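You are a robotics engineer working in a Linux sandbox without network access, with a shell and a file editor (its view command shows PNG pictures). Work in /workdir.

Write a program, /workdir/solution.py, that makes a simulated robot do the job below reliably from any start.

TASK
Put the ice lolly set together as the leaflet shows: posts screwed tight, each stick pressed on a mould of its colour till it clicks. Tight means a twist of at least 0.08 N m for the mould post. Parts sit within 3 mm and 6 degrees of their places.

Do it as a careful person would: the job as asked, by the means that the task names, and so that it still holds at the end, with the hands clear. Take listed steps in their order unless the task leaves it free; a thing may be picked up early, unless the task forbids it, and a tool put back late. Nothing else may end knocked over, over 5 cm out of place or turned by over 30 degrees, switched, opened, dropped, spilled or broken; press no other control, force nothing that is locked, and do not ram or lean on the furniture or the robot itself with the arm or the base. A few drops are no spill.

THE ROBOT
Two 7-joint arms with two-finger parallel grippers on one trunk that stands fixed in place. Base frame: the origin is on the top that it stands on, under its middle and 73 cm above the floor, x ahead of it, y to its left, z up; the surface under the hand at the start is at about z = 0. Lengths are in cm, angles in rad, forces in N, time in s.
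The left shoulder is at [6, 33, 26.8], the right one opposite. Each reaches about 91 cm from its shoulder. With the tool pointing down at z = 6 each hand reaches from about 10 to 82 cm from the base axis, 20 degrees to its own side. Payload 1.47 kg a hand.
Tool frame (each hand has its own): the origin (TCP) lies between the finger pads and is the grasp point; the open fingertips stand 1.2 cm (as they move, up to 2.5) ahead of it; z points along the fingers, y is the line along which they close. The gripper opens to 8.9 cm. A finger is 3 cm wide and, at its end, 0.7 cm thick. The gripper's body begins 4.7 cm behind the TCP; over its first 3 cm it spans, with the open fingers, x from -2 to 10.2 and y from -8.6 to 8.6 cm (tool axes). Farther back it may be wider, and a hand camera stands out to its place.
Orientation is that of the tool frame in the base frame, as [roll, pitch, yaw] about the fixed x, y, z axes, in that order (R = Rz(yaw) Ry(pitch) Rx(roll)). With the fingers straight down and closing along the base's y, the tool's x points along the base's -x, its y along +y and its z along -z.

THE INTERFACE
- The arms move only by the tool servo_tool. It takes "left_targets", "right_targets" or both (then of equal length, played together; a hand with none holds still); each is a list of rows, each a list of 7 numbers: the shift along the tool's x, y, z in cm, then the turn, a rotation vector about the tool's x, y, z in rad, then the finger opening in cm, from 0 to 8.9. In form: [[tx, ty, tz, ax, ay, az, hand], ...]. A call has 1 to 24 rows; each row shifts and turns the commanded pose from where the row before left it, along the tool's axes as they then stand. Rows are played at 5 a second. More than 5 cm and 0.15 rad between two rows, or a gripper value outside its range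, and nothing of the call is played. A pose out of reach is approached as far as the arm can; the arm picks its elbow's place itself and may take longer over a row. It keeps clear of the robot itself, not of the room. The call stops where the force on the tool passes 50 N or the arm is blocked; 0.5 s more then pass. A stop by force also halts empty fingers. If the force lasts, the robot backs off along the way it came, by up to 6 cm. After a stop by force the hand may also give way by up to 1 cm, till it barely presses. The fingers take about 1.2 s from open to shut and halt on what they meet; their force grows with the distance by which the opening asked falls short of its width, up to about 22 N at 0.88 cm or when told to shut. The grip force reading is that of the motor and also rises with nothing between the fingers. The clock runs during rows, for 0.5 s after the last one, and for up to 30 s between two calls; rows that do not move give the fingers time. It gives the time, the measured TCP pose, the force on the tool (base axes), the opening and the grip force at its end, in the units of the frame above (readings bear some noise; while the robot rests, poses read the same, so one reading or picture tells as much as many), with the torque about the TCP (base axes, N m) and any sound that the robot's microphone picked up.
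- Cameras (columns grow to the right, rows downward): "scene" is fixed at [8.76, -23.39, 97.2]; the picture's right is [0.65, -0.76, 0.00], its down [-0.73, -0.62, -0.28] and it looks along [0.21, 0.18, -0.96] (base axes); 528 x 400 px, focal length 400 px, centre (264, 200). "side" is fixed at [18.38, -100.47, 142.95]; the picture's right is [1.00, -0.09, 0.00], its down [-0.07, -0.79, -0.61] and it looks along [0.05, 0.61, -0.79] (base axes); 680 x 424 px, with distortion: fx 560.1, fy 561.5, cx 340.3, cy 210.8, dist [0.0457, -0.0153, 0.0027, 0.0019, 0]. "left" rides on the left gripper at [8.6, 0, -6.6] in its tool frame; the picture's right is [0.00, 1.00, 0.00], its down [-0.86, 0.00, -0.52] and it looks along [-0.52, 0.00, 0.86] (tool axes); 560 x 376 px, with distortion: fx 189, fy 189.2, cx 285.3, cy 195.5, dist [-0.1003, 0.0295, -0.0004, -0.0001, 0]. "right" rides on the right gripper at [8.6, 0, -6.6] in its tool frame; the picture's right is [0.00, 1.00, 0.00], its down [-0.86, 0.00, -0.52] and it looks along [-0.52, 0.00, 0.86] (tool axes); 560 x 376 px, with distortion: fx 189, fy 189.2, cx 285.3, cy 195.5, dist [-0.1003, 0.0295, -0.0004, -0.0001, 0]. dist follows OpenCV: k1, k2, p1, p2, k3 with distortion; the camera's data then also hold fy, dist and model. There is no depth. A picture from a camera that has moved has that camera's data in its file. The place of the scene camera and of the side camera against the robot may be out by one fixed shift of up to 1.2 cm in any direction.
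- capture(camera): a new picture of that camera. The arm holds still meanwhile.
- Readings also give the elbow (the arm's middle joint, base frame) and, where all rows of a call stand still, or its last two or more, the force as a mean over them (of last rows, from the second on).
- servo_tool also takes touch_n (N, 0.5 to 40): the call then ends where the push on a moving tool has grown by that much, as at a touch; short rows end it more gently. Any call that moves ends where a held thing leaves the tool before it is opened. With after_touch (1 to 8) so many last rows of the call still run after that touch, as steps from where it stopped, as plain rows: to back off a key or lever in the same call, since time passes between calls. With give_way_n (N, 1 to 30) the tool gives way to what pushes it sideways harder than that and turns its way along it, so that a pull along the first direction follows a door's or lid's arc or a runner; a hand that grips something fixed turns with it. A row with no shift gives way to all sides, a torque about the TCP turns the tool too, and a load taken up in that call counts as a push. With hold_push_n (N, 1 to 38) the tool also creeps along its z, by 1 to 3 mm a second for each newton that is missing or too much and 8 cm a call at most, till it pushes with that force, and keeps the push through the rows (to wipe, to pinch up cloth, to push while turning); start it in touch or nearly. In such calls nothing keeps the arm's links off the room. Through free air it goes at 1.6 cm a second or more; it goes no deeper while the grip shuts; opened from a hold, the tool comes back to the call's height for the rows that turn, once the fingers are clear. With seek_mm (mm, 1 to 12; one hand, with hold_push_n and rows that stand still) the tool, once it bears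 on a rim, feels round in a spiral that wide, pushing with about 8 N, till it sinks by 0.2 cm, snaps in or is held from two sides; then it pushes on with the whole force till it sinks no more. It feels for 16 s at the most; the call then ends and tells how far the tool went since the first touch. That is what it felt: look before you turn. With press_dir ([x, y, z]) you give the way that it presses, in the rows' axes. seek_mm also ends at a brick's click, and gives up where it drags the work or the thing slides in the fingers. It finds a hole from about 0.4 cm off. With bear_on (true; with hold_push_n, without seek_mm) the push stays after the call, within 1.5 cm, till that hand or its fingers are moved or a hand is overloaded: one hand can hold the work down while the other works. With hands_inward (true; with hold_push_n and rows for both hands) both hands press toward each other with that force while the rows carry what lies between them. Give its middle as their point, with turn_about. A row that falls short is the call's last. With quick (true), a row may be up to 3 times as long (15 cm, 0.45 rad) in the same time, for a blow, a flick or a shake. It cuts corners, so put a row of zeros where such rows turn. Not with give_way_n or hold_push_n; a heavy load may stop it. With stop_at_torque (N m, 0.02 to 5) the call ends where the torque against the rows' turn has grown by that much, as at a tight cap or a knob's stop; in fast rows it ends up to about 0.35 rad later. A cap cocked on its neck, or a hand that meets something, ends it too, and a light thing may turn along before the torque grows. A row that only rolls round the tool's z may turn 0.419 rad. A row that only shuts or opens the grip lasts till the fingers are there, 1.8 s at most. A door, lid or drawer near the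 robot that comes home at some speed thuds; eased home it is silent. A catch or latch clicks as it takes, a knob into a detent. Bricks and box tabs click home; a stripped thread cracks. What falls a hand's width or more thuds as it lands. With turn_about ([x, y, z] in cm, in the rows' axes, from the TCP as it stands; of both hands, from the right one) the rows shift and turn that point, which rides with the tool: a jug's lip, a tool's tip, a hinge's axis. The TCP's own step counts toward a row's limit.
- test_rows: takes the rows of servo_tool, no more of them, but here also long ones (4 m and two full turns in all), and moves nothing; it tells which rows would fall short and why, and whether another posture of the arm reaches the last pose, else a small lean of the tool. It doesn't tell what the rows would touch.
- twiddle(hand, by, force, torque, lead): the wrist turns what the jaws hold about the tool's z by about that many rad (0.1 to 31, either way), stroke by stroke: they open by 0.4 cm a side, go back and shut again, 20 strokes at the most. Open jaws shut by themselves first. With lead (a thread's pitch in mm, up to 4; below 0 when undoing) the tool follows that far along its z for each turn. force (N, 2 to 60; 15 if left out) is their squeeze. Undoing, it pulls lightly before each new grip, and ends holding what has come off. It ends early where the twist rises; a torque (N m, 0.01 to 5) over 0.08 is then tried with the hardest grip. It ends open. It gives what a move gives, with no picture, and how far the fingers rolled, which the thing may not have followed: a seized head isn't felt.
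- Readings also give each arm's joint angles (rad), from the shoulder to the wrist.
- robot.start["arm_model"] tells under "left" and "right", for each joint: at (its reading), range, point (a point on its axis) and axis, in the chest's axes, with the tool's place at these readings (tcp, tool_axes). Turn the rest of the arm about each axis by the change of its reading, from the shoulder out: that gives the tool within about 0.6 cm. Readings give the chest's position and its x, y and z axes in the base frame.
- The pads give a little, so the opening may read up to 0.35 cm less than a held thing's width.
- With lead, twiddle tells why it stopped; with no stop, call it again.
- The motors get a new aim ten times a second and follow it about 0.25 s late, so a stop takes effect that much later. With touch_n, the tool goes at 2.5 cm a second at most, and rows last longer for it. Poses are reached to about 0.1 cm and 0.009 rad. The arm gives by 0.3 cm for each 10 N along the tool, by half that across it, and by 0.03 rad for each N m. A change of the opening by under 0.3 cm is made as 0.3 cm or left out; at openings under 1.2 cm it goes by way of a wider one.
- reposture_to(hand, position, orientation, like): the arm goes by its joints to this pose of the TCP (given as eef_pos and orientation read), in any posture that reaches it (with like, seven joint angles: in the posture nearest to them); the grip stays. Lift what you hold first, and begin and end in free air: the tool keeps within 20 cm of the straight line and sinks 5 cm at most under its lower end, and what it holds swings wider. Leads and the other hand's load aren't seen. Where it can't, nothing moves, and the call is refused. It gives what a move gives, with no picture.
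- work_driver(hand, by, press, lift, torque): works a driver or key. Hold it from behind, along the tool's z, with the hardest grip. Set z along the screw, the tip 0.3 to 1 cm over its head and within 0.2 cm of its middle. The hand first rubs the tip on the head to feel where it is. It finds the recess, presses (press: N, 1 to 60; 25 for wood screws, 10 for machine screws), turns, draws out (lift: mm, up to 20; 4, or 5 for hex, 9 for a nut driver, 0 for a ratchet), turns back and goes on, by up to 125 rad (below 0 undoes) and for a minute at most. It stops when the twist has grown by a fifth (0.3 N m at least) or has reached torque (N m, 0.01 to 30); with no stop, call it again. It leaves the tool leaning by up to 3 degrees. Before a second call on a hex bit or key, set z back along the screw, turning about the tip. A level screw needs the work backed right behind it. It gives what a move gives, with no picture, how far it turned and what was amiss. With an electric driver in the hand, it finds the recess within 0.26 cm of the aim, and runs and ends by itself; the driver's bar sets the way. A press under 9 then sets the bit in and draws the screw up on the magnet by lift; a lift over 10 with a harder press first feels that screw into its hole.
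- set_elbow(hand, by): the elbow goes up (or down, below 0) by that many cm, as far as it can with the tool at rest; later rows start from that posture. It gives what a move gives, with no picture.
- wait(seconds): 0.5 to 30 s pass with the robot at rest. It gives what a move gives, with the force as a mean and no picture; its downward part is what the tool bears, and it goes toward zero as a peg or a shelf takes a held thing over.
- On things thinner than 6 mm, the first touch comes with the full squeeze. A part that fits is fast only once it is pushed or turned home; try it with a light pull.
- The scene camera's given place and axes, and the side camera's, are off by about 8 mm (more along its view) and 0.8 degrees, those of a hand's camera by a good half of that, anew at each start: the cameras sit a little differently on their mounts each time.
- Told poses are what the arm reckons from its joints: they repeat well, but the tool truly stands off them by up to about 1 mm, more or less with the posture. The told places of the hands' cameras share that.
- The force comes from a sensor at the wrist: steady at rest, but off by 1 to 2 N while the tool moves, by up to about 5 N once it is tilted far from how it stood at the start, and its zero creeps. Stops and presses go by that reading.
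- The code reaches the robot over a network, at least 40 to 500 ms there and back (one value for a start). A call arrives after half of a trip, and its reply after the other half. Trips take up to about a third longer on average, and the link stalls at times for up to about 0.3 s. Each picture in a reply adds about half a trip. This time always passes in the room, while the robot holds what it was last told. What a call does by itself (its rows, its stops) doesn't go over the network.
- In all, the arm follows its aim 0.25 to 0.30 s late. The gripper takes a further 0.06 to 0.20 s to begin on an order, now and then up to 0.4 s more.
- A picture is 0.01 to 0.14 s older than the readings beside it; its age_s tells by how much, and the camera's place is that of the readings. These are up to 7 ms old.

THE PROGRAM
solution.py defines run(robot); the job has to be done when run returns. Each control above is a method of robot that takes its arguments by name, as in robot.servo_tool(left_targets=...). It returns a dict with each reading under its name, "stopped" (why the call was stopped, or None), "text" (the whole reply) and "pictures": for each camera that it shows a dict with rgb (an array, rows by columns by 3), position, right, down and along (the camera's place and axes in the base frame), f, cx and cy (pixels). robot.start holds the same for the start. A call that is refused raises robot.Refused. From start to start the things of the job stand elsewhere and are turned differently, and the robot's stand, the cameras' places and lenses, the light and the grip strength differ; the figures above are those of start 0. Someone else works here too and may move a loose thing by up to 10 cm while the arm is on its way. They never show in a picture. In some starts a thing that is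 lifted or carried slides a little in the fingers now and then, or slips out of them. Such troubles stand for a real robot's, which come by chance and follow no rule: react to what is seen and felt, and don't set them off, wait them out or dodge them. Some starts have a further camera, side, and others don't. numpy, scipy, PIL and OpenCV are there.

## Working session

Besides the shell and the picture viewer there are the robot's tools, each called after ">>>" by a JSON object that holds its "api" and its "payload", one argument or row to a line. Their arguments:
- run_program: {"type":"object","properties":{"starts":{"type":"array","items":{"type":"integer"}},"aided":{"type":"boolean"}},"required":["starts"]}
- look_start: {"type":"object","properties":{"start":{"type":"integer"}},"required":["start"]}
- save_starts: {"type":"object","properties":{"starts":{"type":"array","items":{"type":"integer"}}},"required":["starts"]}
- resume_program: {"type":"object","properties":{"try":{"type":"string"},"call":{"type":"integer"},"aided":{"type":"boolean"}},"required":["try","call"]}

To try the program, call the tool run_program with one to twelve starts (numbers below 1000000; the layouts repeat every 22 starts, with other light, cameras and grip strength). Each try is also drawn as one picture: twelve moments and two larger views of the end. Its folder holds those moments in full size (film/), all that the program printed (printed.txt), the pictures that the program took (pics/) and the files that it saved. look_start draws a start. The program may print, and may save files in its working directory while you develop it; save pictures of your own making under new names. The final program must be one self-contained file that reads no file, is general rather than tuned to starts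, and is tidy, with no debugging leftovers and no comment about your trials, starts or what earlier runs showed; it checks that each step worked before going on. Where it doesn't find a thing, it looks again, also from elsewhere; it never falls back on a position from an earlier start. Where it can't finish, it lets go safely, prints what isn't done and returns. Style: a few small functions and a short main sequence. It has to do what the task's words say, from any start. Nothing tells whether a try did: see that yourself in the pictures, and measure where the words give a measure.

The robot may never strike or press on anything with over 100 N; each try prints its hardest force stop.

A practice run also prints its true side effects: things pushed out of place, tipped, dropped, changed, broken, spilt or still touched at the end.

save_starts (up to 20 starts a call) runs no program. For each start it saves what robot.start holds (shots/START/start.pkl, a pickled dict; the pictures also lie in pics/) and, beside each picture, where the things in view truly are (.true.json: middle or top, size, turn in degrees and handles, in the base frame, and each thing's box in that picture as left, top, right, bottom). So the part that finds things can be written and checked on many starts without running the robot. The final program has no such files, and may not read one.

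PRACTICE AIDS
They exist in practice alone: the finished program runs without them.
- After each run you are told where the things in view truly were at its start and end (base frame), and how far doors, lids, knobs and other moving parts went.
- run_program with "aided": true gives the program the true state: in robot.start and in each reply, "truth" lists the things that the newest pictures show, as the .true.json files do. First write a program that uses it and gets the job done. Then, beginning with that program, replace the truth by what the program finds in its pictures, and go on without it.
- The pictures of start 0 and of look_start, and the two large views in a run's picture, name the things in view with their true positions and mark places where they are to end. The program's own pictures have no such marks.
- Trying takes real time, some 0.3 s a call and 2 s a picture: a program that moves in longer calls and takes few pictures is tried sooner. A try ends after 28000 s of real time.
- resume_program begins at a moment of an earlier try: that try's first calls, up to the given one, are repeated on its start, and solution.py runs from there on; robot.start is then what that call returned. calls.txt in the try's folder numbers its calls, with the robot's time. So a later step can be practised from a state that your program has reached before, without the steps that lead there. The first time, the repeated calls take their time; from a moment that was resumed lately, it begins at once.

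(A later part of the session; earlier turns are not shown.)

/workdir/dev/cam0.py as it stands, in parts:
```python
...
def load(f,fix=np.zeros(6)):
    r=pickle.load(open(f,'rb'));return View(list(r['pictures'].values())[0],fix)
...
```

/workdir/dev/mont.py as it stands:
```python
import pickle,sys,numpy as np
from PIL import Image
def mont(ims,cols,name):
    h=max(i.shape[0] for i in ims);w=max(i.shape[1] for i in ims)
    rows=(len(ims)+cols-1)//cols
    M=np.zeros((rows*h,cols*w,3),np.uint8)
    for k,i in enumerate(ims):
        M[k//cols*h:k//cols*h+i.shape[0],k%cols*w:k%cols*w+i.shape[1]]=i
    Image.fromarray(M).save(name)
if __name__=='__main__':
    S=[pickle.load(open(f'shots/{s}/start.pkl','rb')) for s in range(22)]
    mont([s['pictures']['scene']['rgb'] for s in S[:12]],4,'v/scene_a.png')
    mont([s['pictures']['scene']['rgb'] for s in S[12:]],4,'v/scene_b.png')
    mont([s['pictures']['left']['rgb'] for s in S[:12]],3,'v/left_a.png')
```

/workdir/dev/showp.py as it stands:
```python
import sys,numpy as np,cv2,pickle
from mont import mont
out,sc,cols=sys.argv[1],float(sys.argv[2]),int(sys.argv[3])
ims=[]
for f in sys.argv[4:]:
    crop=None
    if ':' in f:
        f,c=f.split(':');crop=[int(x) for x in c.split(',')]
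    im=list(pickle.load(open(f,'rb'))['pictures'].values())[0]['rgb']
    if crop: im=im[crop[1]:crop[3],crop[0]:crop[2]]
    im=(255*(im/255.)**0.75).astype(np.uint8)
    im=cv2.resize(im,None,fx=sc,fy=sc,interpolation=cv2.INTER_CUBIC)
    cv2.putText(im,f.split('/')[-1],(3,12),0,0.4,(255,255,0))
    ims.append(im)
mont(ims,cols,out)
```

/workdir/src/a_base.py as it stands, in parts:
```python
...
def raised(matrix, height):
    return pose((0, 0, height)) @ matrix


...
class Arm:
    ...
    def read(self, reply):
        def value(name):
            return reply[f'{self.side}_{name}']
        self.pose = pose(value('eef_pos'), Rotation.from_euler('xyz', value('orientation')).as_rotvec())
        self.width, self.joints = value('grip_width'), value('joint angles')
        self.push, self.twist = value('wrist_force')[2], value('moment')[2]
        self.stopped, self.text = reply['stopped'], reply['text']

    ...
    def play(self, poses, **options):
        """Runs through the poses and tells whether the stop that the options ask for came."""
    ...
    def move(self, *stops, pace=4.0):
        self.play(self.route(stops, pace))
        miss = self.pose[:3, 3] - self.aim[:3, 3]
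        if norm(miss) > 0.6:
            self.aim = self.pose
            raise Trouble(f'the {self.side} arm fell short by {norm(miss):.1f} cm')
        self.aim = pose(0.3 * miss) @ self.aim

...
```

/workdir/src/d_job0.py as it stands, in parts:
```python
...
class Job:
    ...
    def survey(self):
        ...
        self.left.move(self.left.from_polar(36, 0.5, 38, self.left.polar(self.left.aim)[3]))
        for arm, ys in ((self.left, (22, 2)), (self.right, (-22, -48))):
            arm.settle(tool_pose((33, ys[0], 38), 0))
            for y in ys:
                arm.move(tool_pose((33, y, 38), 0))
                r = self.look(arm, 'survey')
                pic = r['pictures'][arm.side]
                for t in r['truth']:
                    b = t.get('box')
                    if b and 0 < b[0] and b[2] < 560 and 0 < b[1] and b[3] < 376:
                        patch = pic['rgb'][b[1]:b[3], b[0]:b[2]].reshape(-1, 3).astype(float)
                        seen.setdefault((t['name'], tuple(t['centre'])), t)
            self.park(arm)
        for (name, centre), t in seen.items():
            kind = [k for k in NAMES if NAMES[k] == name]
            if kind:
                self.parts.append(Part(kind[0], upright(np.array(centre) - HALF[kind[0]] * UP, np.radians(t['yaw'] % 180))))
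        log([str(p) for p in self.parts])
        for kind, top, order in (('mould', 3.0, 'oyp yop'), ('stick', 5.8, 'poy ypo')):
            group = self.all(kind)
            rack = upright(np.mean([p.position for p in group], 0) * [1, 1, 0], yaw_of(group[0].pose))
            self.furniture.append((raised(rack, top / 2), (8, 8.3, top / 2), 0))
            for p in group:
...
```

>>> {"api": "run_program", "payload": {
  "starts": [0,1,2,7,8,10,12,13,17,20,5,14],
  "aided": true
}}

```text
start 0: the program crashed; ended at 30 s after 15 calls; force stops 0; side effects: none; picture: runs/018_start0/film.png
truly, at the start (base frame, cm): mould base middle [27.8, -0.9, 1.0], turned -95.0 degrees; mould deck middle [42.8, -1.5, 2.2], turned -88.0 degrees; lolly mould middle [23.6, 18.7, 4.8], turned -85.0 degrees; lolly mould middle [28.8, 28.2, 4.8], turned -85.0 degrees; lolly mould middle [22.8, 27.7, 4.8], turned -85.0 degrees; lolly mould middle [35.5, 19.7, 4.8], turned -85.0 degrees; lolly mould middle [34.8, 28.7, 4.8], turned -85.0 degrees; lolly mould middle [29.6, 19.2, 4.8], turned -85.0 degrees; mould post middle [41.3, 19.8, 3.7], turned 81.0 degrees; mould post middle [36.2, -17.5, 3.7], turned 120.0 degrees; lolly stick middle [30.4, -24.1, 5.9], turned -86.0 degrees; lolly stick middle [25.1, -33.6, 5.9], turned -86.0 degrees; lolly stick middle [31.0, -33.1, 5.9], turned -86.0 degrees; lolly stick middle [18.4, -25.0, 5.9], turned -86.0 degrees; lolly stick middle [19.1, -34.0, 5.9], turned -86.0 degrees; lolly stick middle [24.4, -24.6, 5.9], turned -86.0 degrees
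truly, at the end (base frame, cm): mould base middle [27.8, -0.9, 1.0], turned -95.0 degrees; mould deck middle [42.8, -1.5, 2.2], turned -88.0 degrees; lolly mould middle [23.6, 18.7, 4.8], turned -85.0 degrees; lolly mould middle [28.8, 28.2, 4.8], turned -85.0 degrees; lolly mould middle [22.8, 27.7, 4.8], turned -85.0 degrees; lolly mould middle [35.5, 19.7, 4.8], turned -85.0 degrees; lolly mould middle [34.8, 28.7, 4.8], turned -85.0 degrees; lolly mould middle [29.6, 19.2, 4.8], turned -85.0 degrees; mould post middle [41.3, 19.8, 3.7], turned 81.0 degrees; mould post middle [36.2, -17.5, 3.7], turned 120.0 degrees; lolly stick middle [30.4, -24.1, 5.9], turned -86.0 degrees; lolly stick middle [25.1, -33.6, 5.9], turned -86.0 degrees; lolly stick middle [31.0, -33.1, 5.9], turned -86.0 degrees; lolly stick middle [18.4, -25.0, 5.9], turned -86.0 degrees; lolly stick middle [19.1, -34.0, 5.9], turned -86.0 degrees; lolly stick middle [24.4, -24.6, 5.9], turned -86.0 degrees
[]
  return _methods._mean(a, axis=axis, dtype=dtype,
  ret = ret.dtype.type(ret / rcount)
Traceback (most recent call last):
  File "solution.py", line 571, in run
    job.survey()
    ~~~~~~~~~~^^
  File "solution.py", line 407, in survey
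    rack = upright(np.mean([p.position for p in group], 0) * [1, 1, 0], yaw_of(group[0].pose))
                   ~~~~~~~~~~~~~~~~~~~~~~~~~~~~~~~~~~~~~~~~^~~~~~~~~~~
TypeError: can't multiply sequence by non-int of type 'numpy.float64'

start 1: the program crashed; ended at 12 s after 3 calls; force stops 0; side effects: none; picture: runs/018_start1/film.png
truly, at the start (base frame, cm): mould base middle [29.6, -0.7, 1.0], turned -88.0 degrees; mould deck middle [43.0, -1.0, 2.2], turned -90.0 degrees; lolly mould middle [15.8, 18.5, 4.8], turned -93.0 degrees; lolly mould middle [22.3, 27.2, 4.8], turned -93.0 degrees; lolly mould middle [16.3, 27.5, 4.8], turned -93.0 degrees; lolly mould middle [27.8, 17.8, 4.8], turned -93.0 degrees; lolly mould middle [28.3, 26.8, 4.8], turned -93.0 degrees; lolly mould middle [21.8, 18.2, 4.8], turned -93.0 degrees; mould post middle [34.7, 25.7, 3.7], turned 90.0 degrees; mould post middle [43.7, -19.3, 3.7], turned 122.0 degrees; lolly stick middle [30.3, -18.5, 5.9], turned -71.0 degrees; lolly stick middle [27.6, -29.0, 5.9], turned -71.0 degrees; lolly stick middle [33.2, -27.0, 5.9], turned -71.0 degrees; lolly stick middle [18.9, -22.5, 5.9], turned -71.0 degrees; lolly stick middle [21.9, -31.0, 5.9], turned -71.0 degrees; lolly stick middle [24.6, -20.5, 5.9], turned -71.0 degrees
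truly, at the end (base frame, cm): mould base middle [29.6, -0.7, 1.0], turned -88.0 degrees; mould deck middle [43.0, -1.0, 2.2], turned -90.0 degrees; lolly mould middle [15.8, 18.5, 4.8], turned -93.0 degrees; lolly mould middle [22.3, 27.2, 4.8], turned -93.0 degrees; lolly mould middle [16.3, 27.5, 4.8], turned -93.0 degrees; lolly mould middle [27.8, 17.8, 4.8], turned -93.0 degrees; lolly mould middle [28.3, 26.8, 4.8], turned -93.0 degrees; lolly mould middle [21.8, 18.2, 4.8], turned -93.0 degrees; mould post middle [34.7, 25.7, 3.7], turned 90.0 degrees; mould post middle [43.7, -19.3, 3.7], turned 122.0 degrees; lolly stick middle [30.3, -18.5, 5.9], turned -71.0 degrees; lolly stick middle [27.6, -29.0, 5.9], turned -71.0 degrees; lolly stick middle [33.2, -27.0, 5.9], turned -71.0 degrees; lolly stick middle [18.9, -22.5, 5.9], turned -71.0 degrees; lolly stick middle [21.9, -31.0, 5.9], turned -71.0 degrees; lolly stick middle [24.6, -20.5, 5.9], turned -71.0 degrees
Traceback (most recent call last):
  File "solution.py", line 571, in run
    job.survey()
    ~~~~~~~~~~^^
  File "solution.py", line 385, in survey
    arm.move(raised(arm.aim, 37 - arm.aim[2, 3]))
    ~~~~~~~~^^^^^^^^^^^^^^^^^^^^^^^^^^^^^^^^^^^^^
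  File "solution.py", line 198, in move
    self.play(self.route(stops, pace))
    ~~~~~~~~~^^^^^^^^^^^^^^^^^^^^^^^^^
  File "solution.py", line 194, in play
    raise Trouble(f'the {self.side} arm was halted: {self.stopped or "out of reach"}')
<run_path>.Trouble: the right arm was halted: out of reach

start 2: the program crashed; ended at 28 s after 15 calls; force stops 0; side effects: none; picture: runs/018_start2/film.png
truly, at the start (base frame, cm): mould base middle [22.7, -0.8, 1.0], turned -87.0 degrees; mould deck middle [39.0, -1.4, 2.2], turned -102.0 degrees; lolly mould middle [24.0, 23.2, 4.8], turned -97.0 degrees; lolly mould middle [31.0, 31.4, 4.8], turned -97.0 degrees; lolly mould middle [25.0, 32.2, 4.8], turned -97.0 degrees; lolly mould middle [35.9, 21.8, 4.8], turned -97.0 degrees; lolly mould middle [37.0, 30.7, 4.8], turned -97.0 degrees; lolly mould middle [29.9, 22.5, 4.8], turned -97.0 degrees; mould post middle [42.2, 15.1, 3.7], turned 124.0 degrees; mould post middle [47.3, -19.0, 3.7], turned 70.0 degrees; lolly stick middle [34.5, -22.0, 5.9], turned -103.0 degrees; lolly stick middle [26.6, -29.3, 5.9], turned -103.0 degrees; lolly stick middle [32.4, -30.7, 5.9], turned -103.0 degrees; lolly stick middle [22.9, -19.2, 5.9], turned -103.0 degrees; lolly stick middle [20.8, -27.9, 5.9], turned -103.0 degrees; lolly stick middle [28.7, -20.6, 5.9], turned -103.0 degrees
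truly, at the end (base frame, cm): mould base middle [22.7, -0.8, 1.0], turned -87.0 degrees; mould deck middle [39.0, -1.4, 2.2], turned -102.0 degrees; lolly mould middle [24.0, 23.2, 4.8], turned -97.0 degrees; lolly mould middle [31.0, 31.4, 4.8], turned -97.0 degrees; lolly mould middle [25.0, 32.2, 4.8], turned -97.0 degrees; lolly mould middle [35.9, 21.8, 4.8], turned -97.0 degrees; lolly mould middle [37.0, 30.7, 4.8], turned -97.0 degrees; lolly mould middle [29.9, 22.5, 4.8], turned -97.0 degrees; mould post middle [42.2, 15.1, 3.7], turned 124.0 degrees; mould post middle [47.3, -19.0, 3.7], turned 70.0 degrees; lolly stick middle [34.5, -22.0, 5.9], turned -103.0 degrees; lolly stick middle [26.6, -29.3, 5.9], turned -103.0 degrees; lolly stick middle [32.4, -30.7, 5.9], turned -103.0 degrees; lolly stick middle [22.9, -19.2, 5.9], turned -103.0 degrees; lolly stick middle [20.8, -27.9, 5.9], turned -103.0 degrees; lolly stick middle [28.7, -20.6, 5.9], turned -103.0 degrees
[]
  return _methods._mean(a, axis=axis, dtype=dtype,
  ret = ret.dtype.type(ret / rcount)
Traceback (most recent call last):
  File "solution.py", line 571, in run
    job.survey()
    ~~~~~~~~~~^^
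  File "solution.py", line 407, in survey
    rack = upright(np.mean([p.position for p in group], 0) * [1, 1, 0], yaw_of(group[0].pose))
                   ~~~~~~~~~~~~~~~~~~~~~~~~~~~~~~~~~~~~~~~~^~~~~~~~~~~
TypeError: can't multiply sequence by non-int of type 'numpy.float64'

start 7: the program crashed; ended at 32 s after 15 calls; force stops 0; side effects: none; picture: runs/018_start7/film.png
truly, at the start (base frame, cm): mould base middle [22.7, -20.9, 1.0], turned -85.0 degrees; mould deck middle [41.6, -23.4, 2.2], turned -90.0 degrees; lolly mould middle [11.3, -3.1, 4.8], turned -84.0 degrees; lolly mould middle [16.3, 6.5, 4.8], turned -84.0 degrees; lolly mould middle [10.4, 5.8, 4.8], turned -84.0 degrees; lolly mould middle [23.3, -1.8, 4.8], turned -84.0 degrees; lolly mould middle [22.3, 7.1, 4.8], turned -84.0 degrees; lolly mould middle [17.3, -2.5, 4.8], turned -84.0 degrees; mould post middle [39.1, -8.5, 3.7], turned 111.0 degrees; mould post middle [38.8, -42.4, 3.7], turned 95.0 degrees; lolly stick middle [30.1, -39.8, 5.9], turned -90.0 degrees; lolly stick middle [24.0, -48.8, 5.9], turned -90.0 degrees; lolly stick middle [30.0, -48.8, 5.9], turned -90.0 degrees; lolly stick middle [18.1, -39.8, 5.9], turned -90.0 degrees; lolly stick middle [18.0, -48.8, 5.9], turned -90.0 degrees; lolly stick middle [24.1, -39.8, 5.9], turned -90.0 degrees
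truly, at the end (base frame, cm): mould base middle [22.7, -20.9, 1.0], turned -85.0 degrees; mould deck middle [41.6, -23.4, 2.2], turned -90.0 degrees; lolly mould middle [11.3, -3.1, 4.8], turned -84.0 degrees; lolly mould middle [16.3, 6.5, 4.8], turned -84.0 degrees; lolly mould middle [10.4, 5.8, 4.8], turned -84.0 degrees; lolly mould middle [23.3, -1.8, 4.8], turned -84.0 degrees; lolly mould middle [22.3, 7.1, 4.8], turned -84.0 degrees; lolly mould middle [17.3, -2.5, 4.8], turned -84.0 degrees; mould post middle [39.1, -8.5, 3.7], turned 111.0 degrees; mould post middle [38.8, -42.4, 3.7], turned 95.0 degrees; lolly stick middle [30.1, -39.8, 5.9], turned -90.0 degrees; lolly stick middle [24.0, -48.8, 5.9], turned -90.0 degrees; lolly stick middle [30.0, -48.8, 5.9], turned -90.0 degrees; lolly stick middle [18.1, -39.8, 5.9], turned -90.0 degrees; lolly stick middle [18.0, -48.8, 5.9], turned -90.0 degrees; lolly stick middle [24.1, -39.8, 5.9], turned -90.0 degrees
[]
  return _methods._mean(a, axis=axis, dtype=dtype,
  ret = ret.dtype.type(ret / rcount)
Traceback (most recent call last):
  File "solution.py", line 571, in run
    job.survey()
    ~~~~~~~~~~^^
  File "solution.py", line 407, in survey
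    rack = upright(np.mean([p.position for p in group], 0) * [1, 1, 0], yaw_of(group[0].pose))
                   ~~~~~~~~~~~~~~~~~~~~~~~~~~~~~~~~~~~~~~~~^~~~~~~~~~~
TypeError: can't multiply sequence by non-int of type 'numpy.float64'

start 8: the program crashed; ended at 30 s after 15 calls; force stops 0; side effects: none; picture: runs/018_start8/film.png
truly, at the start (base frame, cm): mould base middle [24.3, -32.7, 1.0], turned -102.0 degrees; mould deck middle [43.3, -31.0, 2.2], turned -91.0 degrees; lolly mould middle [18.6, -9.6, 4.8], turned -102.0 degrees; lolly mould middle [26.4, -2.1, 4.8], turned -102.0 degrees; lolly mould middle [20.5, -0.8, 4.8], turned -102.0 degrees; lolly mould middle [30.3, -12.2, 4.8], turned -102.0 degrees; lolly mould middle [32.2, -3.4, 4.8], turned -102.0 degrees; lolly mould middle [24.4, -10.9, 4.8], turned -102.0 degrees; mould post middle [40.9, -6.8, 3.7], turned 66.0 degrees; mould post middle [47.4, -46.9, 3.7], turned 87.0 degrees; lolly stick middle [26.1, -52.2, 5.9], turned -96.0 degrees; lolly stick middle [19.2, -60.6, 5.9], turned -96.0 degrees; lolly stick middle [25.2, -61.1, 5.9], turned -96.0 degrees; lolly stick middle [14.2, -51.0, 5.9], turned -96.0 degrees; lolly stick middle [13.3, -60.0, 5.9], turned -96.0 degrees; lolly stick middle [20.1, -51.6, 5.9], turned -96.0 degrees
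truly, at the end (base frame, cm): mould base middle [24.3, -32.7, 1.0], turned -102.0 degrees; mould deck middle [43.3, -31.0, 2.2], turned -91.0 degrees; lolly mould middle [18.6, -9.6, 4.8], turned -102.0 degrees; lolly mould middle [26.4, -2.1, 4.8], turned -102.0 degrees; lolly mould middle [20.5, -0.8, 4.8], turned -102.0 degrees; lolly mould middle [30.3, -12.2, 4.8], turned -102.0 degrees; lolly mould middle [32.2, -3.4, 4.8], turned -102.0 degrees; lolly mould middle [24.4, -10.9, 4.8], turned -102.0 degrees; mould post middle [40.9, -6.8, 3.7], turned 66.0 degrees; mould post middle [47.4, -46.9, 3.7], turned 87.0 degrees; lolly stick middle [26.1, -52.2, 5.9], turned -96.0 degrees; lolly stick middle [19.2, -60.6, 5.9], turned -96.0 degrees; lolly stick middle [25.2, -61.1, 5.9], turned -96.0 degrees; lolly stick middle [14.2, -51.0, 5.9], turned -96.0 degrees; lolly stick middle [13.3, -60.0, 5.9], turned -96.0 degrees; lolly stick middle [20.1, -51.6, 5.9], turned -96.0 degrees
[]
  return _methods._mean(a, axis=axis, dtype=dtype,
  ret = ret.dtype.type(ret / rcount)
Traceback (most recent call last):
  File "solution.py", line 571, in run
    job.survey()
    ~~~~~~~~~~^^
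  File "solution.py", line 407, in survey
    rack = upright(np.mean([p.position for p in group], 0) * [1, 1, 0], yaw_of(group[0].pose))
                   ~~~~~~~~~~~~~~~~~~~~~~~~~~~~~~~~~~~~~~~~^~~~~~~~~~~
TypeError: can't multiply sequence by non-int of type 'numpy.float64'

start 10: the program crashed; ended at 32 s after 15 calls; force stops 0; side effects: none; picture: runs/018_start10/film.png
truly, at the start (base frame, cm): mould base middle [22.5, -35.3, 1.0], turned -94.0 degrees; mould deck middle [37.3, -36.0, 2.2], turned -87.0 degrees; lolly mould middle [15.7, -16.1, 4.8], turned -87.0 degrees; lolly mould middle [21.3, -6.9, 4.8], turned -87.0 degrees; lolly mould middle [15.3, -7.1, 4.8], turned -87.0 degrees; lolly mould middle [27.7, -15.6, 4.8], turned -87.0 degrees; lolly mould middle [27.3, -6.6, 4.8], turned -87.0 degrees; lolly mould middle [21.7, -15.9, 4.8], turned -87.0 degrees; mould post middle [39.5, -15.7, 3.7], turned 108.0 degrees; mould post middle [35.6, -56.0, 3.7], turned 92.0 degrees; lolly stick middle [17.1, -55.3, 5.9], turned -98.0 degrees; lolly stick middle [9.9, -63.4, 5.9], turned -98.0 degrees; lolly stick middle [15.9, -64.2, 5.9], turned -98.0 degrees; lolly stick middle [5.2, -53.7, 5.9], turned -98.0 degrees; lolly stick middle [4.0, -62.6, 5.9], turned -98.0 degrees; lolly stick middle [11.1, -54.5, 5.9], turned -98.0 degrees
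truly, at the end (base frame, cm): mould base middle [22.5, -35.3, 1.0], turned -94.0 degrees; mould deck middle [37.3, -36.0, 2.2], turned -87.0 degrees; lolly mould middle [15.7, -16.1, 4.8], turned -87.0 degrees; lolly mould middle [21.3, -6.9, 4.8], turned -87.0 degrees; lolly mould middle [15.3, -7.1, 4.8], turned -87.0 degrees; lolly mould middle [27.7, -15.6, 4.8], turned -87.0 degrees; lolly mould middle [27.3, -6.6, 4.8], turned -87.0 degrees; lolly mould middle [21.7, -15.9, 4.8], turned -87.0 degrees; mould post middle [39.5, -15.7, 3.7], turned 108.0 degrees; mould post middle [35.6, -56.0, 3.7], turned 92.0 degrees; lolly stick middle [17.1, -55.3, 5.9], turned -98.0 degrees; lolly stick middle [9.9, -63.4, 5.9], turned -98.0 degrees; lolly stick middle [15.9, -64.2, 5.9], turned -98.0 degrees; lolly stick middle [5.2, -53.7, 5.9], turned -98.0 degrees; lolly stick middle [4.0, -62.6, 5.9], turned -98.0 degrees; lolly stick middle [11.1, -54.5, 5.9], turned -98.0 degrees
[]
  return _methods._mean(a, axis=axis, dtype=dtype,
  ret = ret.dtype.type(ret / rcount)
Traceback (most recent call last):
  File "solution.py", line 571, in run
    job.survey()
    ~~~~~~~~~~^^
  File "solution.py", line 407, in survey
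    rack = upright(np.mean([p.position for p in group], 0) * [1, 1, 0], yaw_of(group[0].pose))
                   ~~~~~~~~~~~~~~~~~~~~~~~~~~~~~~~~~~~~~~~~^~~~~~~~~~~
TypeError: can't multiply sequence by non-int of type 'numpy.float64'

start 12: the program crashed; ended at 30 s after 15 calls; force stops 0; side effects: none; picture: runs/018_start12/film.png
truly, at the start (base frame, cm): mould base middle [23.2, -33.7, 1.0], turned -60.0 degrees; mould deck middle [41.5, -29.2, 2.2], turned -92.0 degrees; lolly mould middle [15.6, -6.2, 4.8], turned -99.0 degrees; lolly mould middle [23.0, 1.7, 4.8], turned -99.0 degrees; lolly mould middle [17.0, 2.6, 4.8], turned -99.0 degrees; lolly mould middle [27.4, -8.2, 4.8], turned -99.0 degrees; lolly mould middle [28.9, 0.7, 4.8], turned -99.0 degrees; lolly mould middle [21.5, -7.2, 4.8], turned -99.0 degrees; mould post middle [43.9, -14.0, 3.7], turned 89.0 degrees; mould post middle [41.6, -46.2, 3.7], turned 59.0 degrees; lolly stick middle [23.1, -53.7, 5.9], turned -84.0 degrees; lolly stick middle [18.1, -63.2, 5.9], turned -84.0 degrees; lolly stick middle [24.0, -62.6, 5.9], turned -84.0 degrees; lolly stick middle [11.2, -54.9, 5.9], turned -84.0 degrees; lolly stick middle [12.1, -63.8, 5.9], turned -84.0 degrees; lolly stick middle [17.1, -54.3, 5.9], turned -84.0 degrees
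truly, at the end (base frame, cm): mould base middle [23.2, -33.7, 1.0], turned -60.0 degrees; mould deck middle [41.5, -29.2, 2.2], turned -92.0 degrees; lolly mould middle [15.6, -6.2, 4.8], turned -99.0 degrees; lolly mould middle [23.0, 1.7, 4.8], turned -99.0 degrees; lolly mould middle [17.0, 2.6, 4.8], turned -99.0 degrees; lolly mould middle [27.4, -8.2, 4.8], turned -99.0 degrees; lolly mould middle [28.9, 0.7, 4.8], turned -99.0 degrees; lolly mould middle [21.5, -7.2, 4.8], turned -99.0 degrees; mould post middle [43.9, -14.0, 3.7], turned 89.0 degrees; mould post middle [41.6, -46.2, 3.7], turned 59.0 degrees; lolly stick middle [23.1, -53.7, 5.9], turned -84.0 degrees; lolly stick middle [18.1, -63.2, 5.9], turned -84.0 degrees; lolly stick middle [24.0, -62.6, 5.9], turned -84.0 degrees; lolly stick middle [11.2, -54.9, 5.9], turned -84.0 degrees; lolly stick middle [12.1, -63.8, 5.9], turned -84.0 degrees; lolly stick middle [17.1, -54.3, 5.9], turned -84.0 degrees
[]
  return _methods._mean(a, axis=axis, dtype=dtype,
  ret = ret.dtype.type(ret / rcount)
Traceback (most recent call last):
  File "solution.py", line 571, in run
    job.survey()
    ~~~~~~~~~~^^
  File "solution.py", line 407, in survey
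    rack = upright(np.mean([p.position for p in group], 0) * [1, 1, 0], yaw_of(group[0].pose))
                   ~~~~~~~~~~~~~~~~~~~~~~~~~~~~~~~~~~~~~~~~^~~~~~~~~~~
TypeError: can't multiply sequence by non-int of type 'numpy.float64'

start 13: the program crashed; ended at 31 s after 15 calls; force stops 0; side effects: none; picture: runs/018_start13/film.png
truly, at the start (base frame, cm): mould base middle [22.7, -23.2, 1.0], turned -100.0 degrees; mould deck middle [40.8, -22.3, 2.2], turned -88.0 degrees; lolly mould middle [14.9, 0.9, 4.8], turned -70.0 degrees; lolly mould middle [17.5, 11.4, 4.8], turned -70.0 degrees; lolly mould middle [11.9, 9.4, 4.8], turned -70.0 degrees; lolly mould middle [26.2, 5.0, 4.8], turned -70.0 degrees; lolly mould middle [23.1, 13.5, 4.8], turned -70.0 degrees; lolly mould middle [20.6, 3.0, 4.8], turned -70.0 degrees; mould post middle [44.8, -1.2, 3.7], turned 82.0 degrees; mould post middle [46.4, -41.1, 3.7], turned 79.0 degrees; lolly stick middle [29.7, -41.9, 5.9], turned -86.0 degrees; lolly stick middle [24.4, -51.3, 5.9], turned -86.0 degrees; lolly stick middle [30.4, -50.9, 5.9], turned -86.0 degrees; lolly stick middle [17.7, -42.7, 5.9], turned -86.0 degrees; lolly stick middle [18.4, -51.7, 5.9], turned -86.0 degrees; lolly stick middle [23.7, -42.3, 5.9], turned -86.0 degrees
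truly, at the end (base frame, cm): mould base middle [22.7, -23.2, 1.0], turned -100.0 degrees; mould deck middle [40.8, -22.3, 2.2], turned -88.0 degrees; lolly mould middle [14.9, 0.9, 4.8], turned -70.0 degrees; lolly mould middle [17.5, 11.4, 4.8], turned -70.0 degrees; lolly mould middle [11.9, 9.4, 4.8], turned -70.0 degrees; lolly mould middle [26.2, 5.0, 4.8], turned -70.0 degrees; lolly mould middle [23.1, 13.5, 4.8], turned -70.0 degrees; lolly mould middle [20.6, 3.0, 4.8], turned -70.0 degrees; mould post middle [44.8, -1.2, 3.7], turned 82.0 degrees; mould post middle [46.4, -41.1, 3.7], turned 79.0 degrees; lolly stick middle [29.7, -41.9, 5.9], turned -86.0 degrees; lolly stick middle [24.4, -51.3, 5.9], turned -86.0 degrees; lolly stick middle [30.4, -50.9, 5.9], turned -86.0 degrees; lolly stick middle [17.7, -42.7, 5.9], turned -86.0 degrees; lolly stick middle [18.4, -51.7, 5.9], turned -86.0 degrees; lolly stick middle [23.7, -42.3, 5.9], turned -86.0 degrees
[]
  return _methods._mean(a, axis=axis, dtype=dtype,
  ret = ret.dtype.type(ret / rcount)
Traceback (most recent call last):
  File "solution.py", line 571, in run
    job.survey()
    ~~~~~~~~~~^^
  File "solution.py", line 407, in survey
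    rack = upright(np.mean([p.position for p in group], 0) * [1, 1, 0], yaw_of(group[0].pose))
                   ~~~~~~~~~~~~~~~~~~~~~~~~~~~~~~~~~~~~~~~~^~~~~~~~~~~
TypeError: can't multiply sequence by non-int of type 'numpy.float64'

start 17: the program crashed; ended at 27 s after 15 calls; force stops 0; side effects: none; picture: runs/018_start17/film.png
truly, at the start (base frame, cm): mould base middle [24.6, 2.4, 1.0], turned -124.0 degrees; mould deck middle [43.8, 0.1, 2.2], turned -85.0 degrees; lolly mould middle [15.3, 24.3, 4.8], turned -105.0 degrees; lolly mould middle [23.4, 31.4, 4.8], turned -105.0 degrees; lolly mould middle [17.6, 32.9, 4.8], turned -105.0 degrees; lolly mould middle [26.8, 21.1, 4.8], turned -105.0 degrees; lolly mould middle [29.2, 29.8, 4.8], turned -105.0 degrees; lolly mould middle [21.0, 22.7, 4.8], turned -105.0 degrees; mould post middle [39.5, 20.1, 3.7], turned 106.0 degrees; mould post middle [42.9, -20.7, 3.7], turned 77.0 degrees; lolly stick middle [30.0, -25.8, 5.9], turned -97.0 degrees; lolly stick middle [22.9, -34.0, 5.9], turned -97.0 degrees; lolly stick middle [28.9, -34.7, 5.9], turned -97.0 degrees; lolly stick middle [18.1, -24.3, 5.9], turned -97.0 degrees; lolly stick middle [17.0, -33.2, 5.9], turned -97.0 degrees; lolly stick middle [24.1, -25.0, 5.9], turned -97.0 degrees
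truly, at the end (base frame, cm): mould base middle [24.6, 2.4, 1.0], turned -124.0 degrees; mould deck middle [43.8, 0.1, 2.2], turned -85.0 degrees; lolly mould middle [15.3, 24.3, 4.8], turned -105.0 degrees; lolly mould middle [23.4, 31.4, 4.8], turned -105.0 degrees; lolly mould middle [17.6, 32.9, 4.8], turned -105.0 degrees; lolly mould middle [26.8, 21.1, 4.8], turned -105.0 degrees; lolly mould middle [29.2, 29.8, 4.8], turned -105.0 degrees; lolly mould middle [21.0, 22.7, 4.8], turned -105.0 degrees; mould post middle [39.5, 20.1, 3.7], turned 106.0 degrees; mould post middle [42.9, -20.7, 3.7], turned 77.0 degrees; lolly stick middle [30.0, -25.8, 5.9], turned -97.0 degrees; lolly stick middle [22.9, -34.0, 5.9], turned -97.0 degrees; lolly stick middle [28.9, -34.7, 5.9], turned -97.0 degrees; lolly stick middle [18.1, -24.3, 5.9], turned -97.0 degrees; lolly stick middle [17.0, -33.2, 5.9], turned -97.0 degrees; lolly stick middle [24.1, -25.0, 5.9], turned -97.0 degrees
[]
  return _methods._mean(a, axis=axis, dtype=dtype,
  ret = ret.dtype.type(ret / rcount)
Traceback (most recent call last):
  File "solution.py", line 571, in run
    job.survey()
    ~~~~~~~~~~^^
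  File "solution.py", line 407, in survey
    rack = upright(np.mean([p.position for p in group], 0) * [1, 1, 0], yaw_of(group[0].pose))
                   ~~~~~~~~~~~~~~~~~~~~~~~~~~~~~~~~~~~~~~~~^~~~~~~~~~~
TypeError: can't multiply sequence by non-int of type 'numpy.float64'

start 20: the program crashed; ended at 29 s after 15 calls; force stops 0; side effects: none; picture: runs/018_start20/film.png
truly, at the start (base frame, cm): mould base middle [23.9, 2.8, 1.0], turned -120.0 degrees; mould deck middle [43.4, -1.5, 2.2], turned -94.0 degrees; lolly mould middle [16.4, 23.5, 4.8], turned -92.0 degrees; lolly mould middle [22.7, 32.3, 4.8], turned -92.0 degrees; lolly mould middle [16.7, 32.5, 4.8], turned -92.0 degrees; lolly mould middle [28.4, 23.1, 4.8], turned -92.0 degrees; lolly mould middle [28.7, 32.1, 4.8], turned -92.0 degrees; lolly mould middle [22.4, 23.3, 4.8], turned -92.0 degrees; mould post middle [40.8, 13.8, 3.7], turned 53.0 degrees; mould post middle [48.3, -18.6, 3.7], turned 76.0 degrees; lolly stick middle [29.3, -23.3, 5.9], turned -58.0 degrees; lolly stick middle [29.0, -34.1, 5.9], turned -58.0 degrees; lolly stick middle [34.1, -31.0, 5.9], turned -58.0 degrees; lolly stick middle [19.1, -29.7, 5.9], turned -58.0 degrees; lolly stick middle [23.9, -37.3, 5.9], turned -58.0 degrees; lolly stick middle [24.2, -26.5, 5.9], turned -58.0 degrees
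truly, at the end (base frame, cm): mould base middle [23.9, 2.8, 1.0], turned -120.0 degrees; mould deck middle [43.4, -1.5, 2.2], turned -94.0 degrees; lolly mould middle [16.4, 23.5, 4.8], turned -92.0 degrees; lolly mould middle [22.7, 32.3, 4.8], turned -92.0 degrees; lolly mould middle [16.7, 32.5, 4.8], turned -92.0 degrees; lolly mould middle [28.4, 23.1, 4.8], turned -92.0 degrees; lolly mould middle [28.7, 32.1, 4.8], turned -92.0 degrees; lolly mould middle [22.4, 23.3, 4.8], turned -92.0 degrees; mould post middle [40.8, 13.8, 3.7], turned 53.0 degrees; mould post middle [48.3, -18.6, 3.7], turned 76.0 degrees; lolly stick middle [29.3, -23.3, 5.9], turned -58.0 degrees; lolly stick middle [29.0, -34.1, 5.9], turned -58.0 degrees; lolly stick middle [34.1, -31.0, 5.9], turned -58.0 degrees; lolly stick middle [19.1, -29.7, 5.9], turned -58.0 degrees; lolly stick middle [23.9, -37.3, 5.9], turned -58.0 degrees; lolly stick middle [24.2, -26.5, 5.9], turned -58.0 degrees
[]
  return _methods._mean(a, axis=axis, dtype=dtype,
  ret = ret.dtype.type(ret / rcount)
Traceback (most recent call last):
  File "solution.py", line 571, in run
    job.survey()
    ~~~~~~~~~~^^
  File "solution.py", line 407, in survey
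    rack = upright(np.mean([p.position for p in group], 0) * [1, 1, 0], yaw_of(group[0].pose))
                   ~~~~~~~~~~~~~~~~~~~~~~~~~~~~~~~~~~~~~~~~^~~~~~~~~~~
TypeError: can't multiply sequence by non-int of type 'numpy.float64'

start 5: the program crashed; ended at 34 s after 15 calls; force stops 0; side effects: none; picture: runs/018_start5/film.png
truly, at the start (base frame, cm): mould base middle [26.5, -20.7, 1.0], turned -94.0 degrees; mould deck middle [41.3, -19.6, 2.2], turned -91.0 degrees; lolly mould middle [19.0, -2.9, 4.8], turned -60.0 degrees; lolly mould middle [19.7, 7.9, 4.8], turned -60.0 degrees; lolly mould middle [14.5, 4.9, 4.8], turned -60.0 degrees; lolly mould middle [29.4, 3.2, 4.8], turned -60.0 degrees; lolly mould middle [24.8, 10.9, 4.8], turned -60.0 degrees; lolly mould middle [24.2, 0.1, 4.8], turned -60.0 degrees; mould post middle [45.4, -4.1, 3.7], turned 61.0 degrees; mould post middle [38.8, -45.8, 3.7], turned 58.0 degrees; lolly stick middle [28.6, -41.6, 5.9], turned -86.0 degrees; lolly stick middle [23.3, -51.0, 5.9], turned -86.0 degrees; lolly stick middle [29.3, -50.6, 5.9], turned -86.0 degrees; lolly stick middle [16.7, -42.4, 5.9], turned -86.0 degrees; lolly stick middle [17.3, -51.4, 5.9], turned -86.0 degrees; lolly stick middle [22.6, -42.0, 5.9], turned -86.0 degrees
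truly, at the end (base frame, cm): mould base middle [26.5, -20.7, 1.0], turned -94.0 degrees; mould deck middle [41.3, -19.6, 2.2], turned -91.0 degrees; lolly mould middle [19.0, -2.9, 4.8], turned -60.0 degrees; lolly mould middle [19.7, 7.9, 4.8], turned -60.0 degrees; lolly mould middle [14.5, 4.9, 4.8], turned -60.0 degrees; lolly mould middle [29.4, 3.2, 4.8], turned -60.0 degrees; lolly mould middle [24.8, 10.9, 4.8], turned -60.0 degrees; lolly mould middle [24.2, 0.1, 4.8], turned -60.0 degrees; mould post middle [45.4, -4.1, 3.7], turned 61.0 degrees; mould post middle [38.8, -45.8, 3.7], turned 58.0 degrees; lolly stick middle [28.6, -41.6, 5.9], turned -86.0 degrees; lolly stick middle [23.3, -51.0, 5.9], turned -86.0 degrees; lolly stick middle [29.3, -50.6, 5.9], turned -86.0 degrees; lolly stick middle [16.7, -42.4, 5.9], turned -86.0 degrees; lolly stick middle [17.3, -51.4, 5.9], turned -86.0 degrees; lolly stick middle [22.6, -42.0, 5.9], turned -86.0 degrees
[]
  return _methods._mean(a, axis=axis, dtype=dtype,
  ret = ret.dtype.type(ret / rcount)
Traceback (most recent call last):
  File "solution.py", line 571, in run
    job.survey()
    ~~~~~~~~~~^^
  File "solution.py", line 407, in survey
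    rack = upright(np.mean([p.position for p in group], 0) * [1, 1, 0], yaw_of(group[0].pose))
                   ~~~~~~~~~~~~~~~~~~~~~~~~~~~~~~~~~~~~~~~~^~~~~~~~~~~
TypeError: can't multiply sequence by non-int of type 'numpy.float64'

start 14: the program crashed; ended at 32 s after 15 calls; force stops 0; side effects: none; picture: runs/018_start14/film.png
truly, at the start (base frame, cm): mould base middle [29.4, 0.5, 1.0], turned -92.0 degrees; mould deck middle [43.0, -1.0, 2.2], turned -90.0 degrees; lolly mould middle [19.1, 20.5, 4.8], turned -100.0 degrees; lolly mould middle [26.6, 28.3, 4.8], turned -100.0 degrees; lolly mould middle [20.7, 29.4, 4.8], turned -100.0 degrees; lolly mould middle [30.9, 18.4, 4.8], turned -100.0 degrees; lolly mould middle [32.5, 27.2, 4.8], turned -100.0 degrees; lolly mould middle [25.0, 19.5, 4.8], turned -100.0 degrees; mould post middle [47.1, 16.9, 3.7], turned 62.0 degrees; mould post middle [35.5, -15.6, 3.7], turned 101.0 degrees; lolly stick middle [33.1, -22.2, 5.9], turned -80.0 degrees; lolly stick middle [28.8, -32.1, 5.9], turned -80.0 degrees; lolly stick middle [34.7, -31.1, 5.9], turned -80.0 degrees; lolly stick middle [21.3, -24.3, 5.9], turned -80.0 degrees; lolly stick middle [22.9, -33.2, 5.9], turned -80.0 degrees; lolly stick middle [27.2, -23.3, 5.9], turned -80.0 degrees
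truly, at the end (base frame, cm): mould base middle [29.4, 0.5, 1.0], turned -92.0 degrees; mould deck middle [43.0, -1.0, 2.2], turned -90.0 degrees; lolly mould middle [19.1, 20.5, 4.8], turned -100.0 degrees; lolly mould middle [26.6, 28.3, 4.8], turned -100.0 degrees; lolly mould middle [20.7, 29.4, 4.8], turned -100.0 degrees; lolly mould middle [30.9, 18.4, 4.8], turned -100.0 degrees; lolly mould middle [32.5, 27.2, 4.8], turned -100.0 degrees; lolly mould middle [25.0, 19.5, 4.8], turned -100.0 degrees; mould post middle [47.1, 16.9, 3.7], turned 62.0 degrees; mould post middle [35.5, -15.6, 3.7], turned 101.0 degrees; lolly stick middle [33.1, -22.2, 5.9], turned -80.0 degrees; lolly stick middle [28.8, -32.1, 5.9], turned -80.0 degrees; lolly stick middle [34.7, -31.1, 5.9], turned -80.0 degrees; lolly stick middle [21.3, -24.3, 5.9], turned -80.0 degrees; lolly stick middle [22.9, -33.2, 5.9], turned -80.0 degrees; lolly stick middle [27.2, -23.3, 5.9], turned -80.0 degrees
[]
  return _methods._mean(a, axis=axis, dtype=dtype,
  ret = ret.dtype.type(ret / rcount)
Traceback (most recent call last):
  File "solution.py", line 571, in run
    job.survey()
    ~~~~~~~~~~^^
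  File "solution.py", line 407, in survey
    rack = upright(np.mean([p.position for p in group], 0) * [1, 1, 0], yaw_of(group[0].pose))
                   ~~~~~~~~~~~~~~~~~~~~~~~~~~~~~~~~~~~~~~~~^~~~~~~~~~~
TypeError: can't multiply sequence by non-int of type 'numpy.float64'
```

```bash
cd /workdir && ls runs/018_start0; python3 - <<'E'
import pickle
r=pickle.load(open('runs/018_start0/000_survey.pkl','rb'))
print(r['truth'][:2], len(r['truth']))
s=pickle.load(open('shots/1/start.pkl','rb'))
print(s['right_eef_pos'],s['right_joint angles'],s['right_orientation'])
import numpy as np
for n in range(22):
    s=pickle.load(open(f'shots/{n}/start.pkl','rb'))
    print(n,s['left_eef_pos'],np.round(s['left_joint angles'],1).tolist(),s['right_eef_pos'],np.round(s['right_joint angles'],1).tolist())
E
cat runs/018_start1/calls.txt | cut -c1-600; python3 dev/showp.py v/a.png 1 2 runs/018_start0/00*.pkl runs/018_start10/00*.pkl
```

```text
000_survey.pkl
001_survey.pkl
002_survey.pkl
003_survey.pkl
calls.txt
film
film.png
pics
printed.txt
solution.py
[{'name': 'mould base', 'centre': [27.8, -0.9, 1.0], 'size': [23.2, 11.6, 1.9], 'yaw': -95.0, 'tilt': 0, 'foot_top_z': [0.0, 1.9]}, {'name': 'mould deck', 'centre': [42.8, -1.5, 2.2], 'size': [22.8, 11.0, 0.4], 'yaw': -88.0, 'tilt': 0, 'foot_top_z': [2.0, 2.4]}] 16
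[54.95, -32.99, 21.6] [-1.213, 1.178, 1.831, 1.89, -1.115, 1.677, -2.389] [3.141, 0.0, -3.141]
0 [37.65, 10.83, 32.53] [0.8, -0.3, -0.1, 2.1, -0.0, 1.4, -2.5] [38.86, -25.1, 27.75] [1.3, -0.8, -0.8, 2.3, -0.5, 1.4, -2.4]
1 [36.88, 13.31, 32.45] [1.0, -0.4, -0.3, 2.1, -0.1, 1.4, -2.4] [54.95, -32.99, 21.6] [-1.2, 1.2, 1.8, 1.9, -1.1, 1.7, -2.4]
2 [43.41, 15.91, 26.6] [0.7, -0.2, -0.2, 2.2, -0.1, 1.2, -2.7] [39.94, -23.35, 27.26] [1.3, -0.7, -0.8, 2.3, -0.5, 1.4, -2.4]
3 [46.03, -4.28, 21.25] [0.6, 0.3, 0.2, 1.7, -0.1, 1.1, -2.4] [40.69, -47.09, 30.09] [-1.1, -0.5, 0.6, 2.2, 0.3, 1.3, 2.5]
4 [38.03, 9.21, 31.08] [0.8, -0.3, -0.1, 2.1, -0.0, 1.3, -2.5] [37.41, -27.24, 31.1] [1.2, -0.8, -0.7, 2.3, -0.5, 1.6, -2.4]
5 [46.25, -1.7, 26.27] [0.5, 0.2, 0.2, 1.7, -0.0, 1.2, -2.4] [6.86, -73.05, 34.32] [-1.5, -0.3, -0.1, 2.0, -0.0, 1.4, 1.6]
6 [38.46, -7.15, 34.22] [0.8, 0.1, 0.1, 1.6, -0.0, 1.5, -2.2] [6.8, -73.06, 28.11] [-1.5, -0.3, -0.0, 2.2, -0.0, 1.2, 1.6]
7 [45.89, -5.73, 25.17] [0.7, 0.3, 0.1, 1.6, -0.0, 1.2, -2.4] [6.91, -73.09, 31.68] [-1.4, -0.3, -0.1, 2.1, -0.0, 1.3, 1.6]
8 [49.43, -7.03, 21.25] [0.6, 0.4, 0.1, 1.5, -0.1, 1.2, -2.4] [6.86, -73.07, 25.95] [-1.5, -0.2, -0.1, 2.2, -0.0, 1.2, 1.6]
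9 [39.07, -3.08, 27.57] [0.6, 0.0, 0.2, 1.9, -0.0, 1.2, -2.3] [44.38, -43.65, 23.98] [-1.2, -0.4, 0.8, 2.3, 0.3, 1.2, 2.6]
10 [45.48, -8.59, 24.06] [0.7, 0.3, 0.2, 1.6, -0.1, 1.2, -2.3] [6.85, -72.99, 24.62] [-1.5, -0.2, -0.0, 2.2, -0.0, 1.1, 1.6]
11 [37.81, 10.21, 31.12] [0.9, -0.3, -0.2, 2.1, -0.1, 1.3, -2.5] [45.34, -22.35, 27.5] [1.7, -0.7, -1.1, 2.1, -0.6, 1.4, -2.4]
12 [38.98, -3.59, 31.91] [0.6, 0.0, 0.2, 1.7, -0.0, 1.4, -2.3] [6.82, -73.05, 29.91] [-1.5, -0.3, -0.0, 2.1, -0.0, 1.3, 1.6]
13 [46.27, -0.93, 24.6] [0.5, 0.2, 0.2, 1.8, -0.0, 1.2, -2.4] [35.21, -45.84, 32.4] [-1.0, -0.6, 0.4, 2.3, 0.2, 1.5, 2.5]
14 [43.8, 14.9, 23.58] [0.7, -0.2, -0.2, 2.2, -0.0, 1.1, -2.7] [42.06, -19.32, 24.51] [1.4, -0.5, -0.9, 2.3, -0.4, 1.2, -2.4]
15 [46.21, -2.42, 27.31] [0.5, 0.2, 0.2, 1.7, -0.0, 1.3, -2.4] [48.08, -45.14, 29.89] [-1.1, -0.2, 0.7, 2.0, 0.1, 1.3, 2.8]
16 [46.21, 2.41, 28.69] [0.4, 0.1, 0.3, 1.8, -0.0, 1.3, -2.5] [42.16, -48.26, 29.23] [-1.2, -0.4, 0.7, 2.1, 0.2, 1.3, 2.5]
17 [36.56, 14.0, 34.04] [1.0, -0.4, -0.3, 2.1, -0.1, 1.4, -2.4] [54.93, -33.05, 21.58] [-1.2, 1.2, 1.8, 1.9, -1.1, 1.7, -2.4]
18 [46.29, 0.69, 28.67] [0.5, 0.1, 0.2, 1.7, -0.0, 1.3, -2.4] [43.12, -48.82, 32.18] [-1.3, -0.4, 0.7, 2.0, 0.2, 1.4, 2.5]
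19 [43.99, 14.32, 24.65] [0.7, -0.2, -0.2, 2.2, -0.0, 1.1, -2.7] [52.55, -29.94, 24.04] [-1.4, 0.5, 1.7, 2.0, -0.5, 1.3, -2.7]
20 [46.71, 22.91, 25.04] [1.5, -0.5, -1.1, 2.2, -0.4, 1.2, -2.5] [54.96, -33.0, 25.04] [-1.2, 1.1, 1.9, 1.8, -1.1, 1.7, -2.4]
21 [46.21, -1.66, 24.85] [0.5, 0.2, 0.2, 1.7, -0.0, 1.2, -2.4] [39.64, -38.47, 30.55] [-1.0, -0.6, 0.6, 2.2, 0.4, 1.4, 2.6]
1 1.3 s servo_tool
2 6.7 s servo_tool
3 11.6 s servo_tool
```

View /workdir/v/a.png

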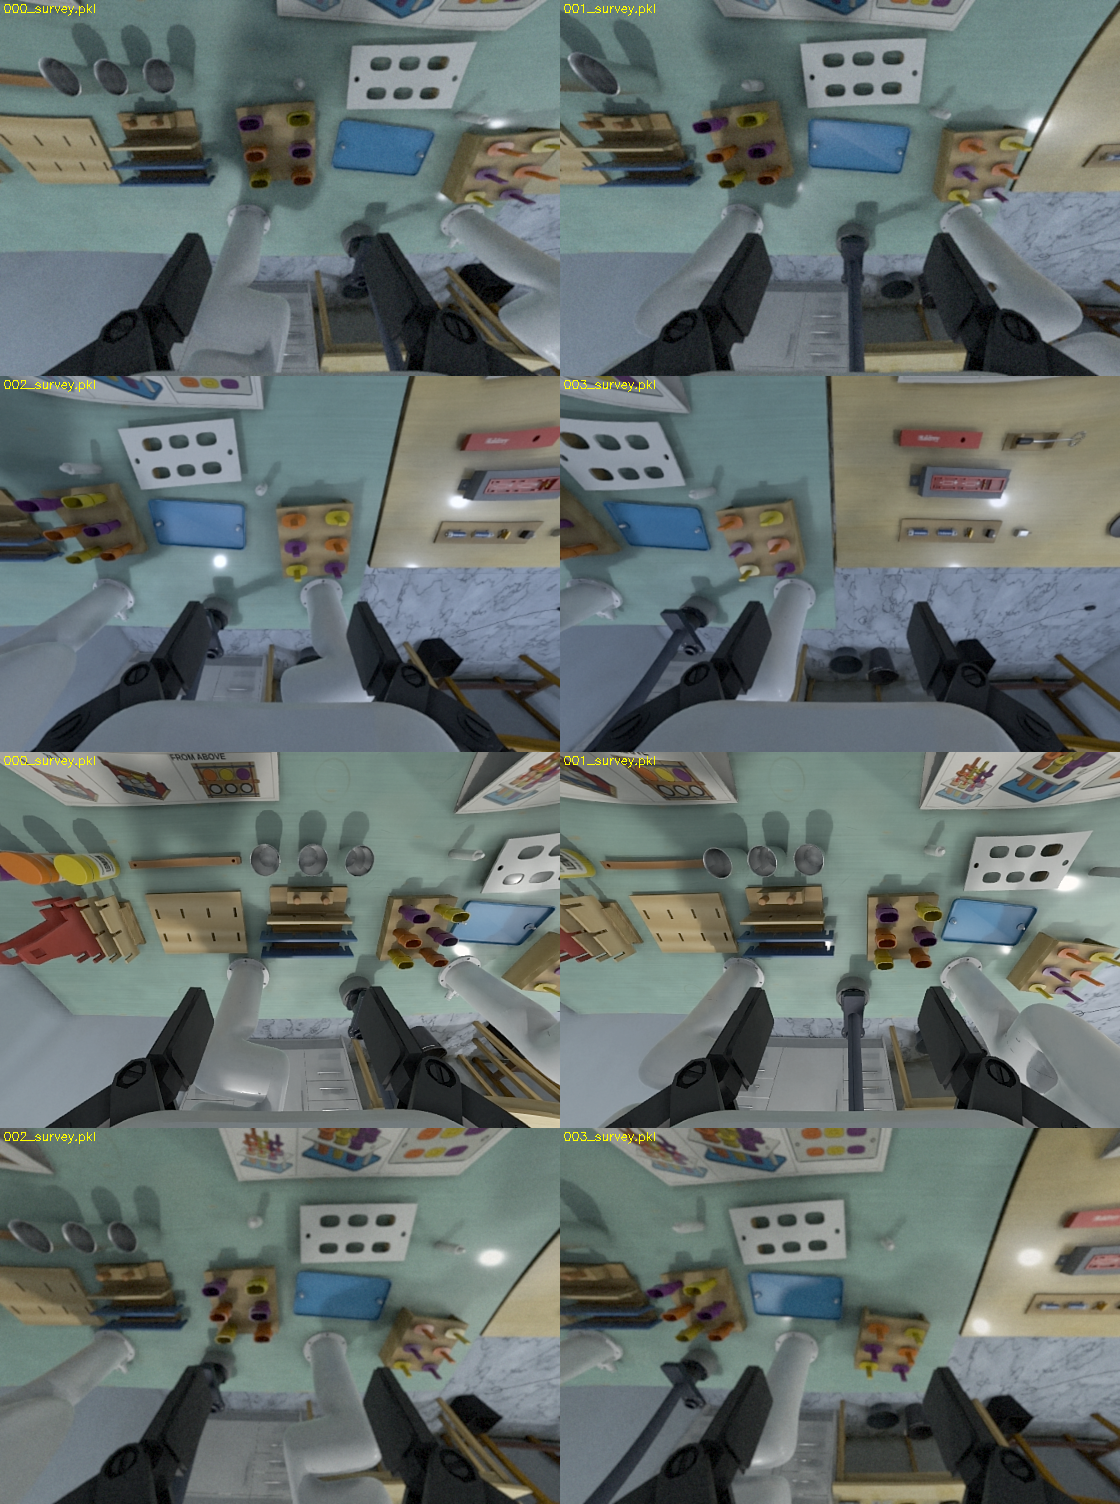

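```bash
cd /workdir && python3 - <<'E'
s=open('src/d_job0.py').read()
s=s.replace("""                    b = t.get('box')
                    if b and 0 < b[0] and b[2] < 560 and 0 < b[1] and b[3] < 376:
                        patch = pic['rgb'][b[1]:b[3], b[0]:b[2]].reshape(-1, 3).astype(float)
                        seen.setdefault((t['name'], tuple(t['centre'])), t)
""","""                    seen[(t['name'], tuple(np.round(t['centre'], 0)))] = t
""")
s=s.replace("for (name, centre), t in seen.items():\n","for (name, _), t in seen.items():\n            centre = t['centre']\n")
s=s.replace("            arm.move(raised(arm.aim, 37 - arm.aim[2, 3]))\n","            arm.play([raised(arm.aim, h) for h in np.linspace(0, 37 - arm.aim[2, 3], 6)[1:]])\n")
open('src/d_job0.py','w').write(s)
E
cat src/a_base.py src/c_plan.py src/d_job0.py > solution.py; python3 dev/fake.py 1 | tail -1
```

```text
sim 475.79999999999995 calls 244 cpu 2.2488136291503906
```

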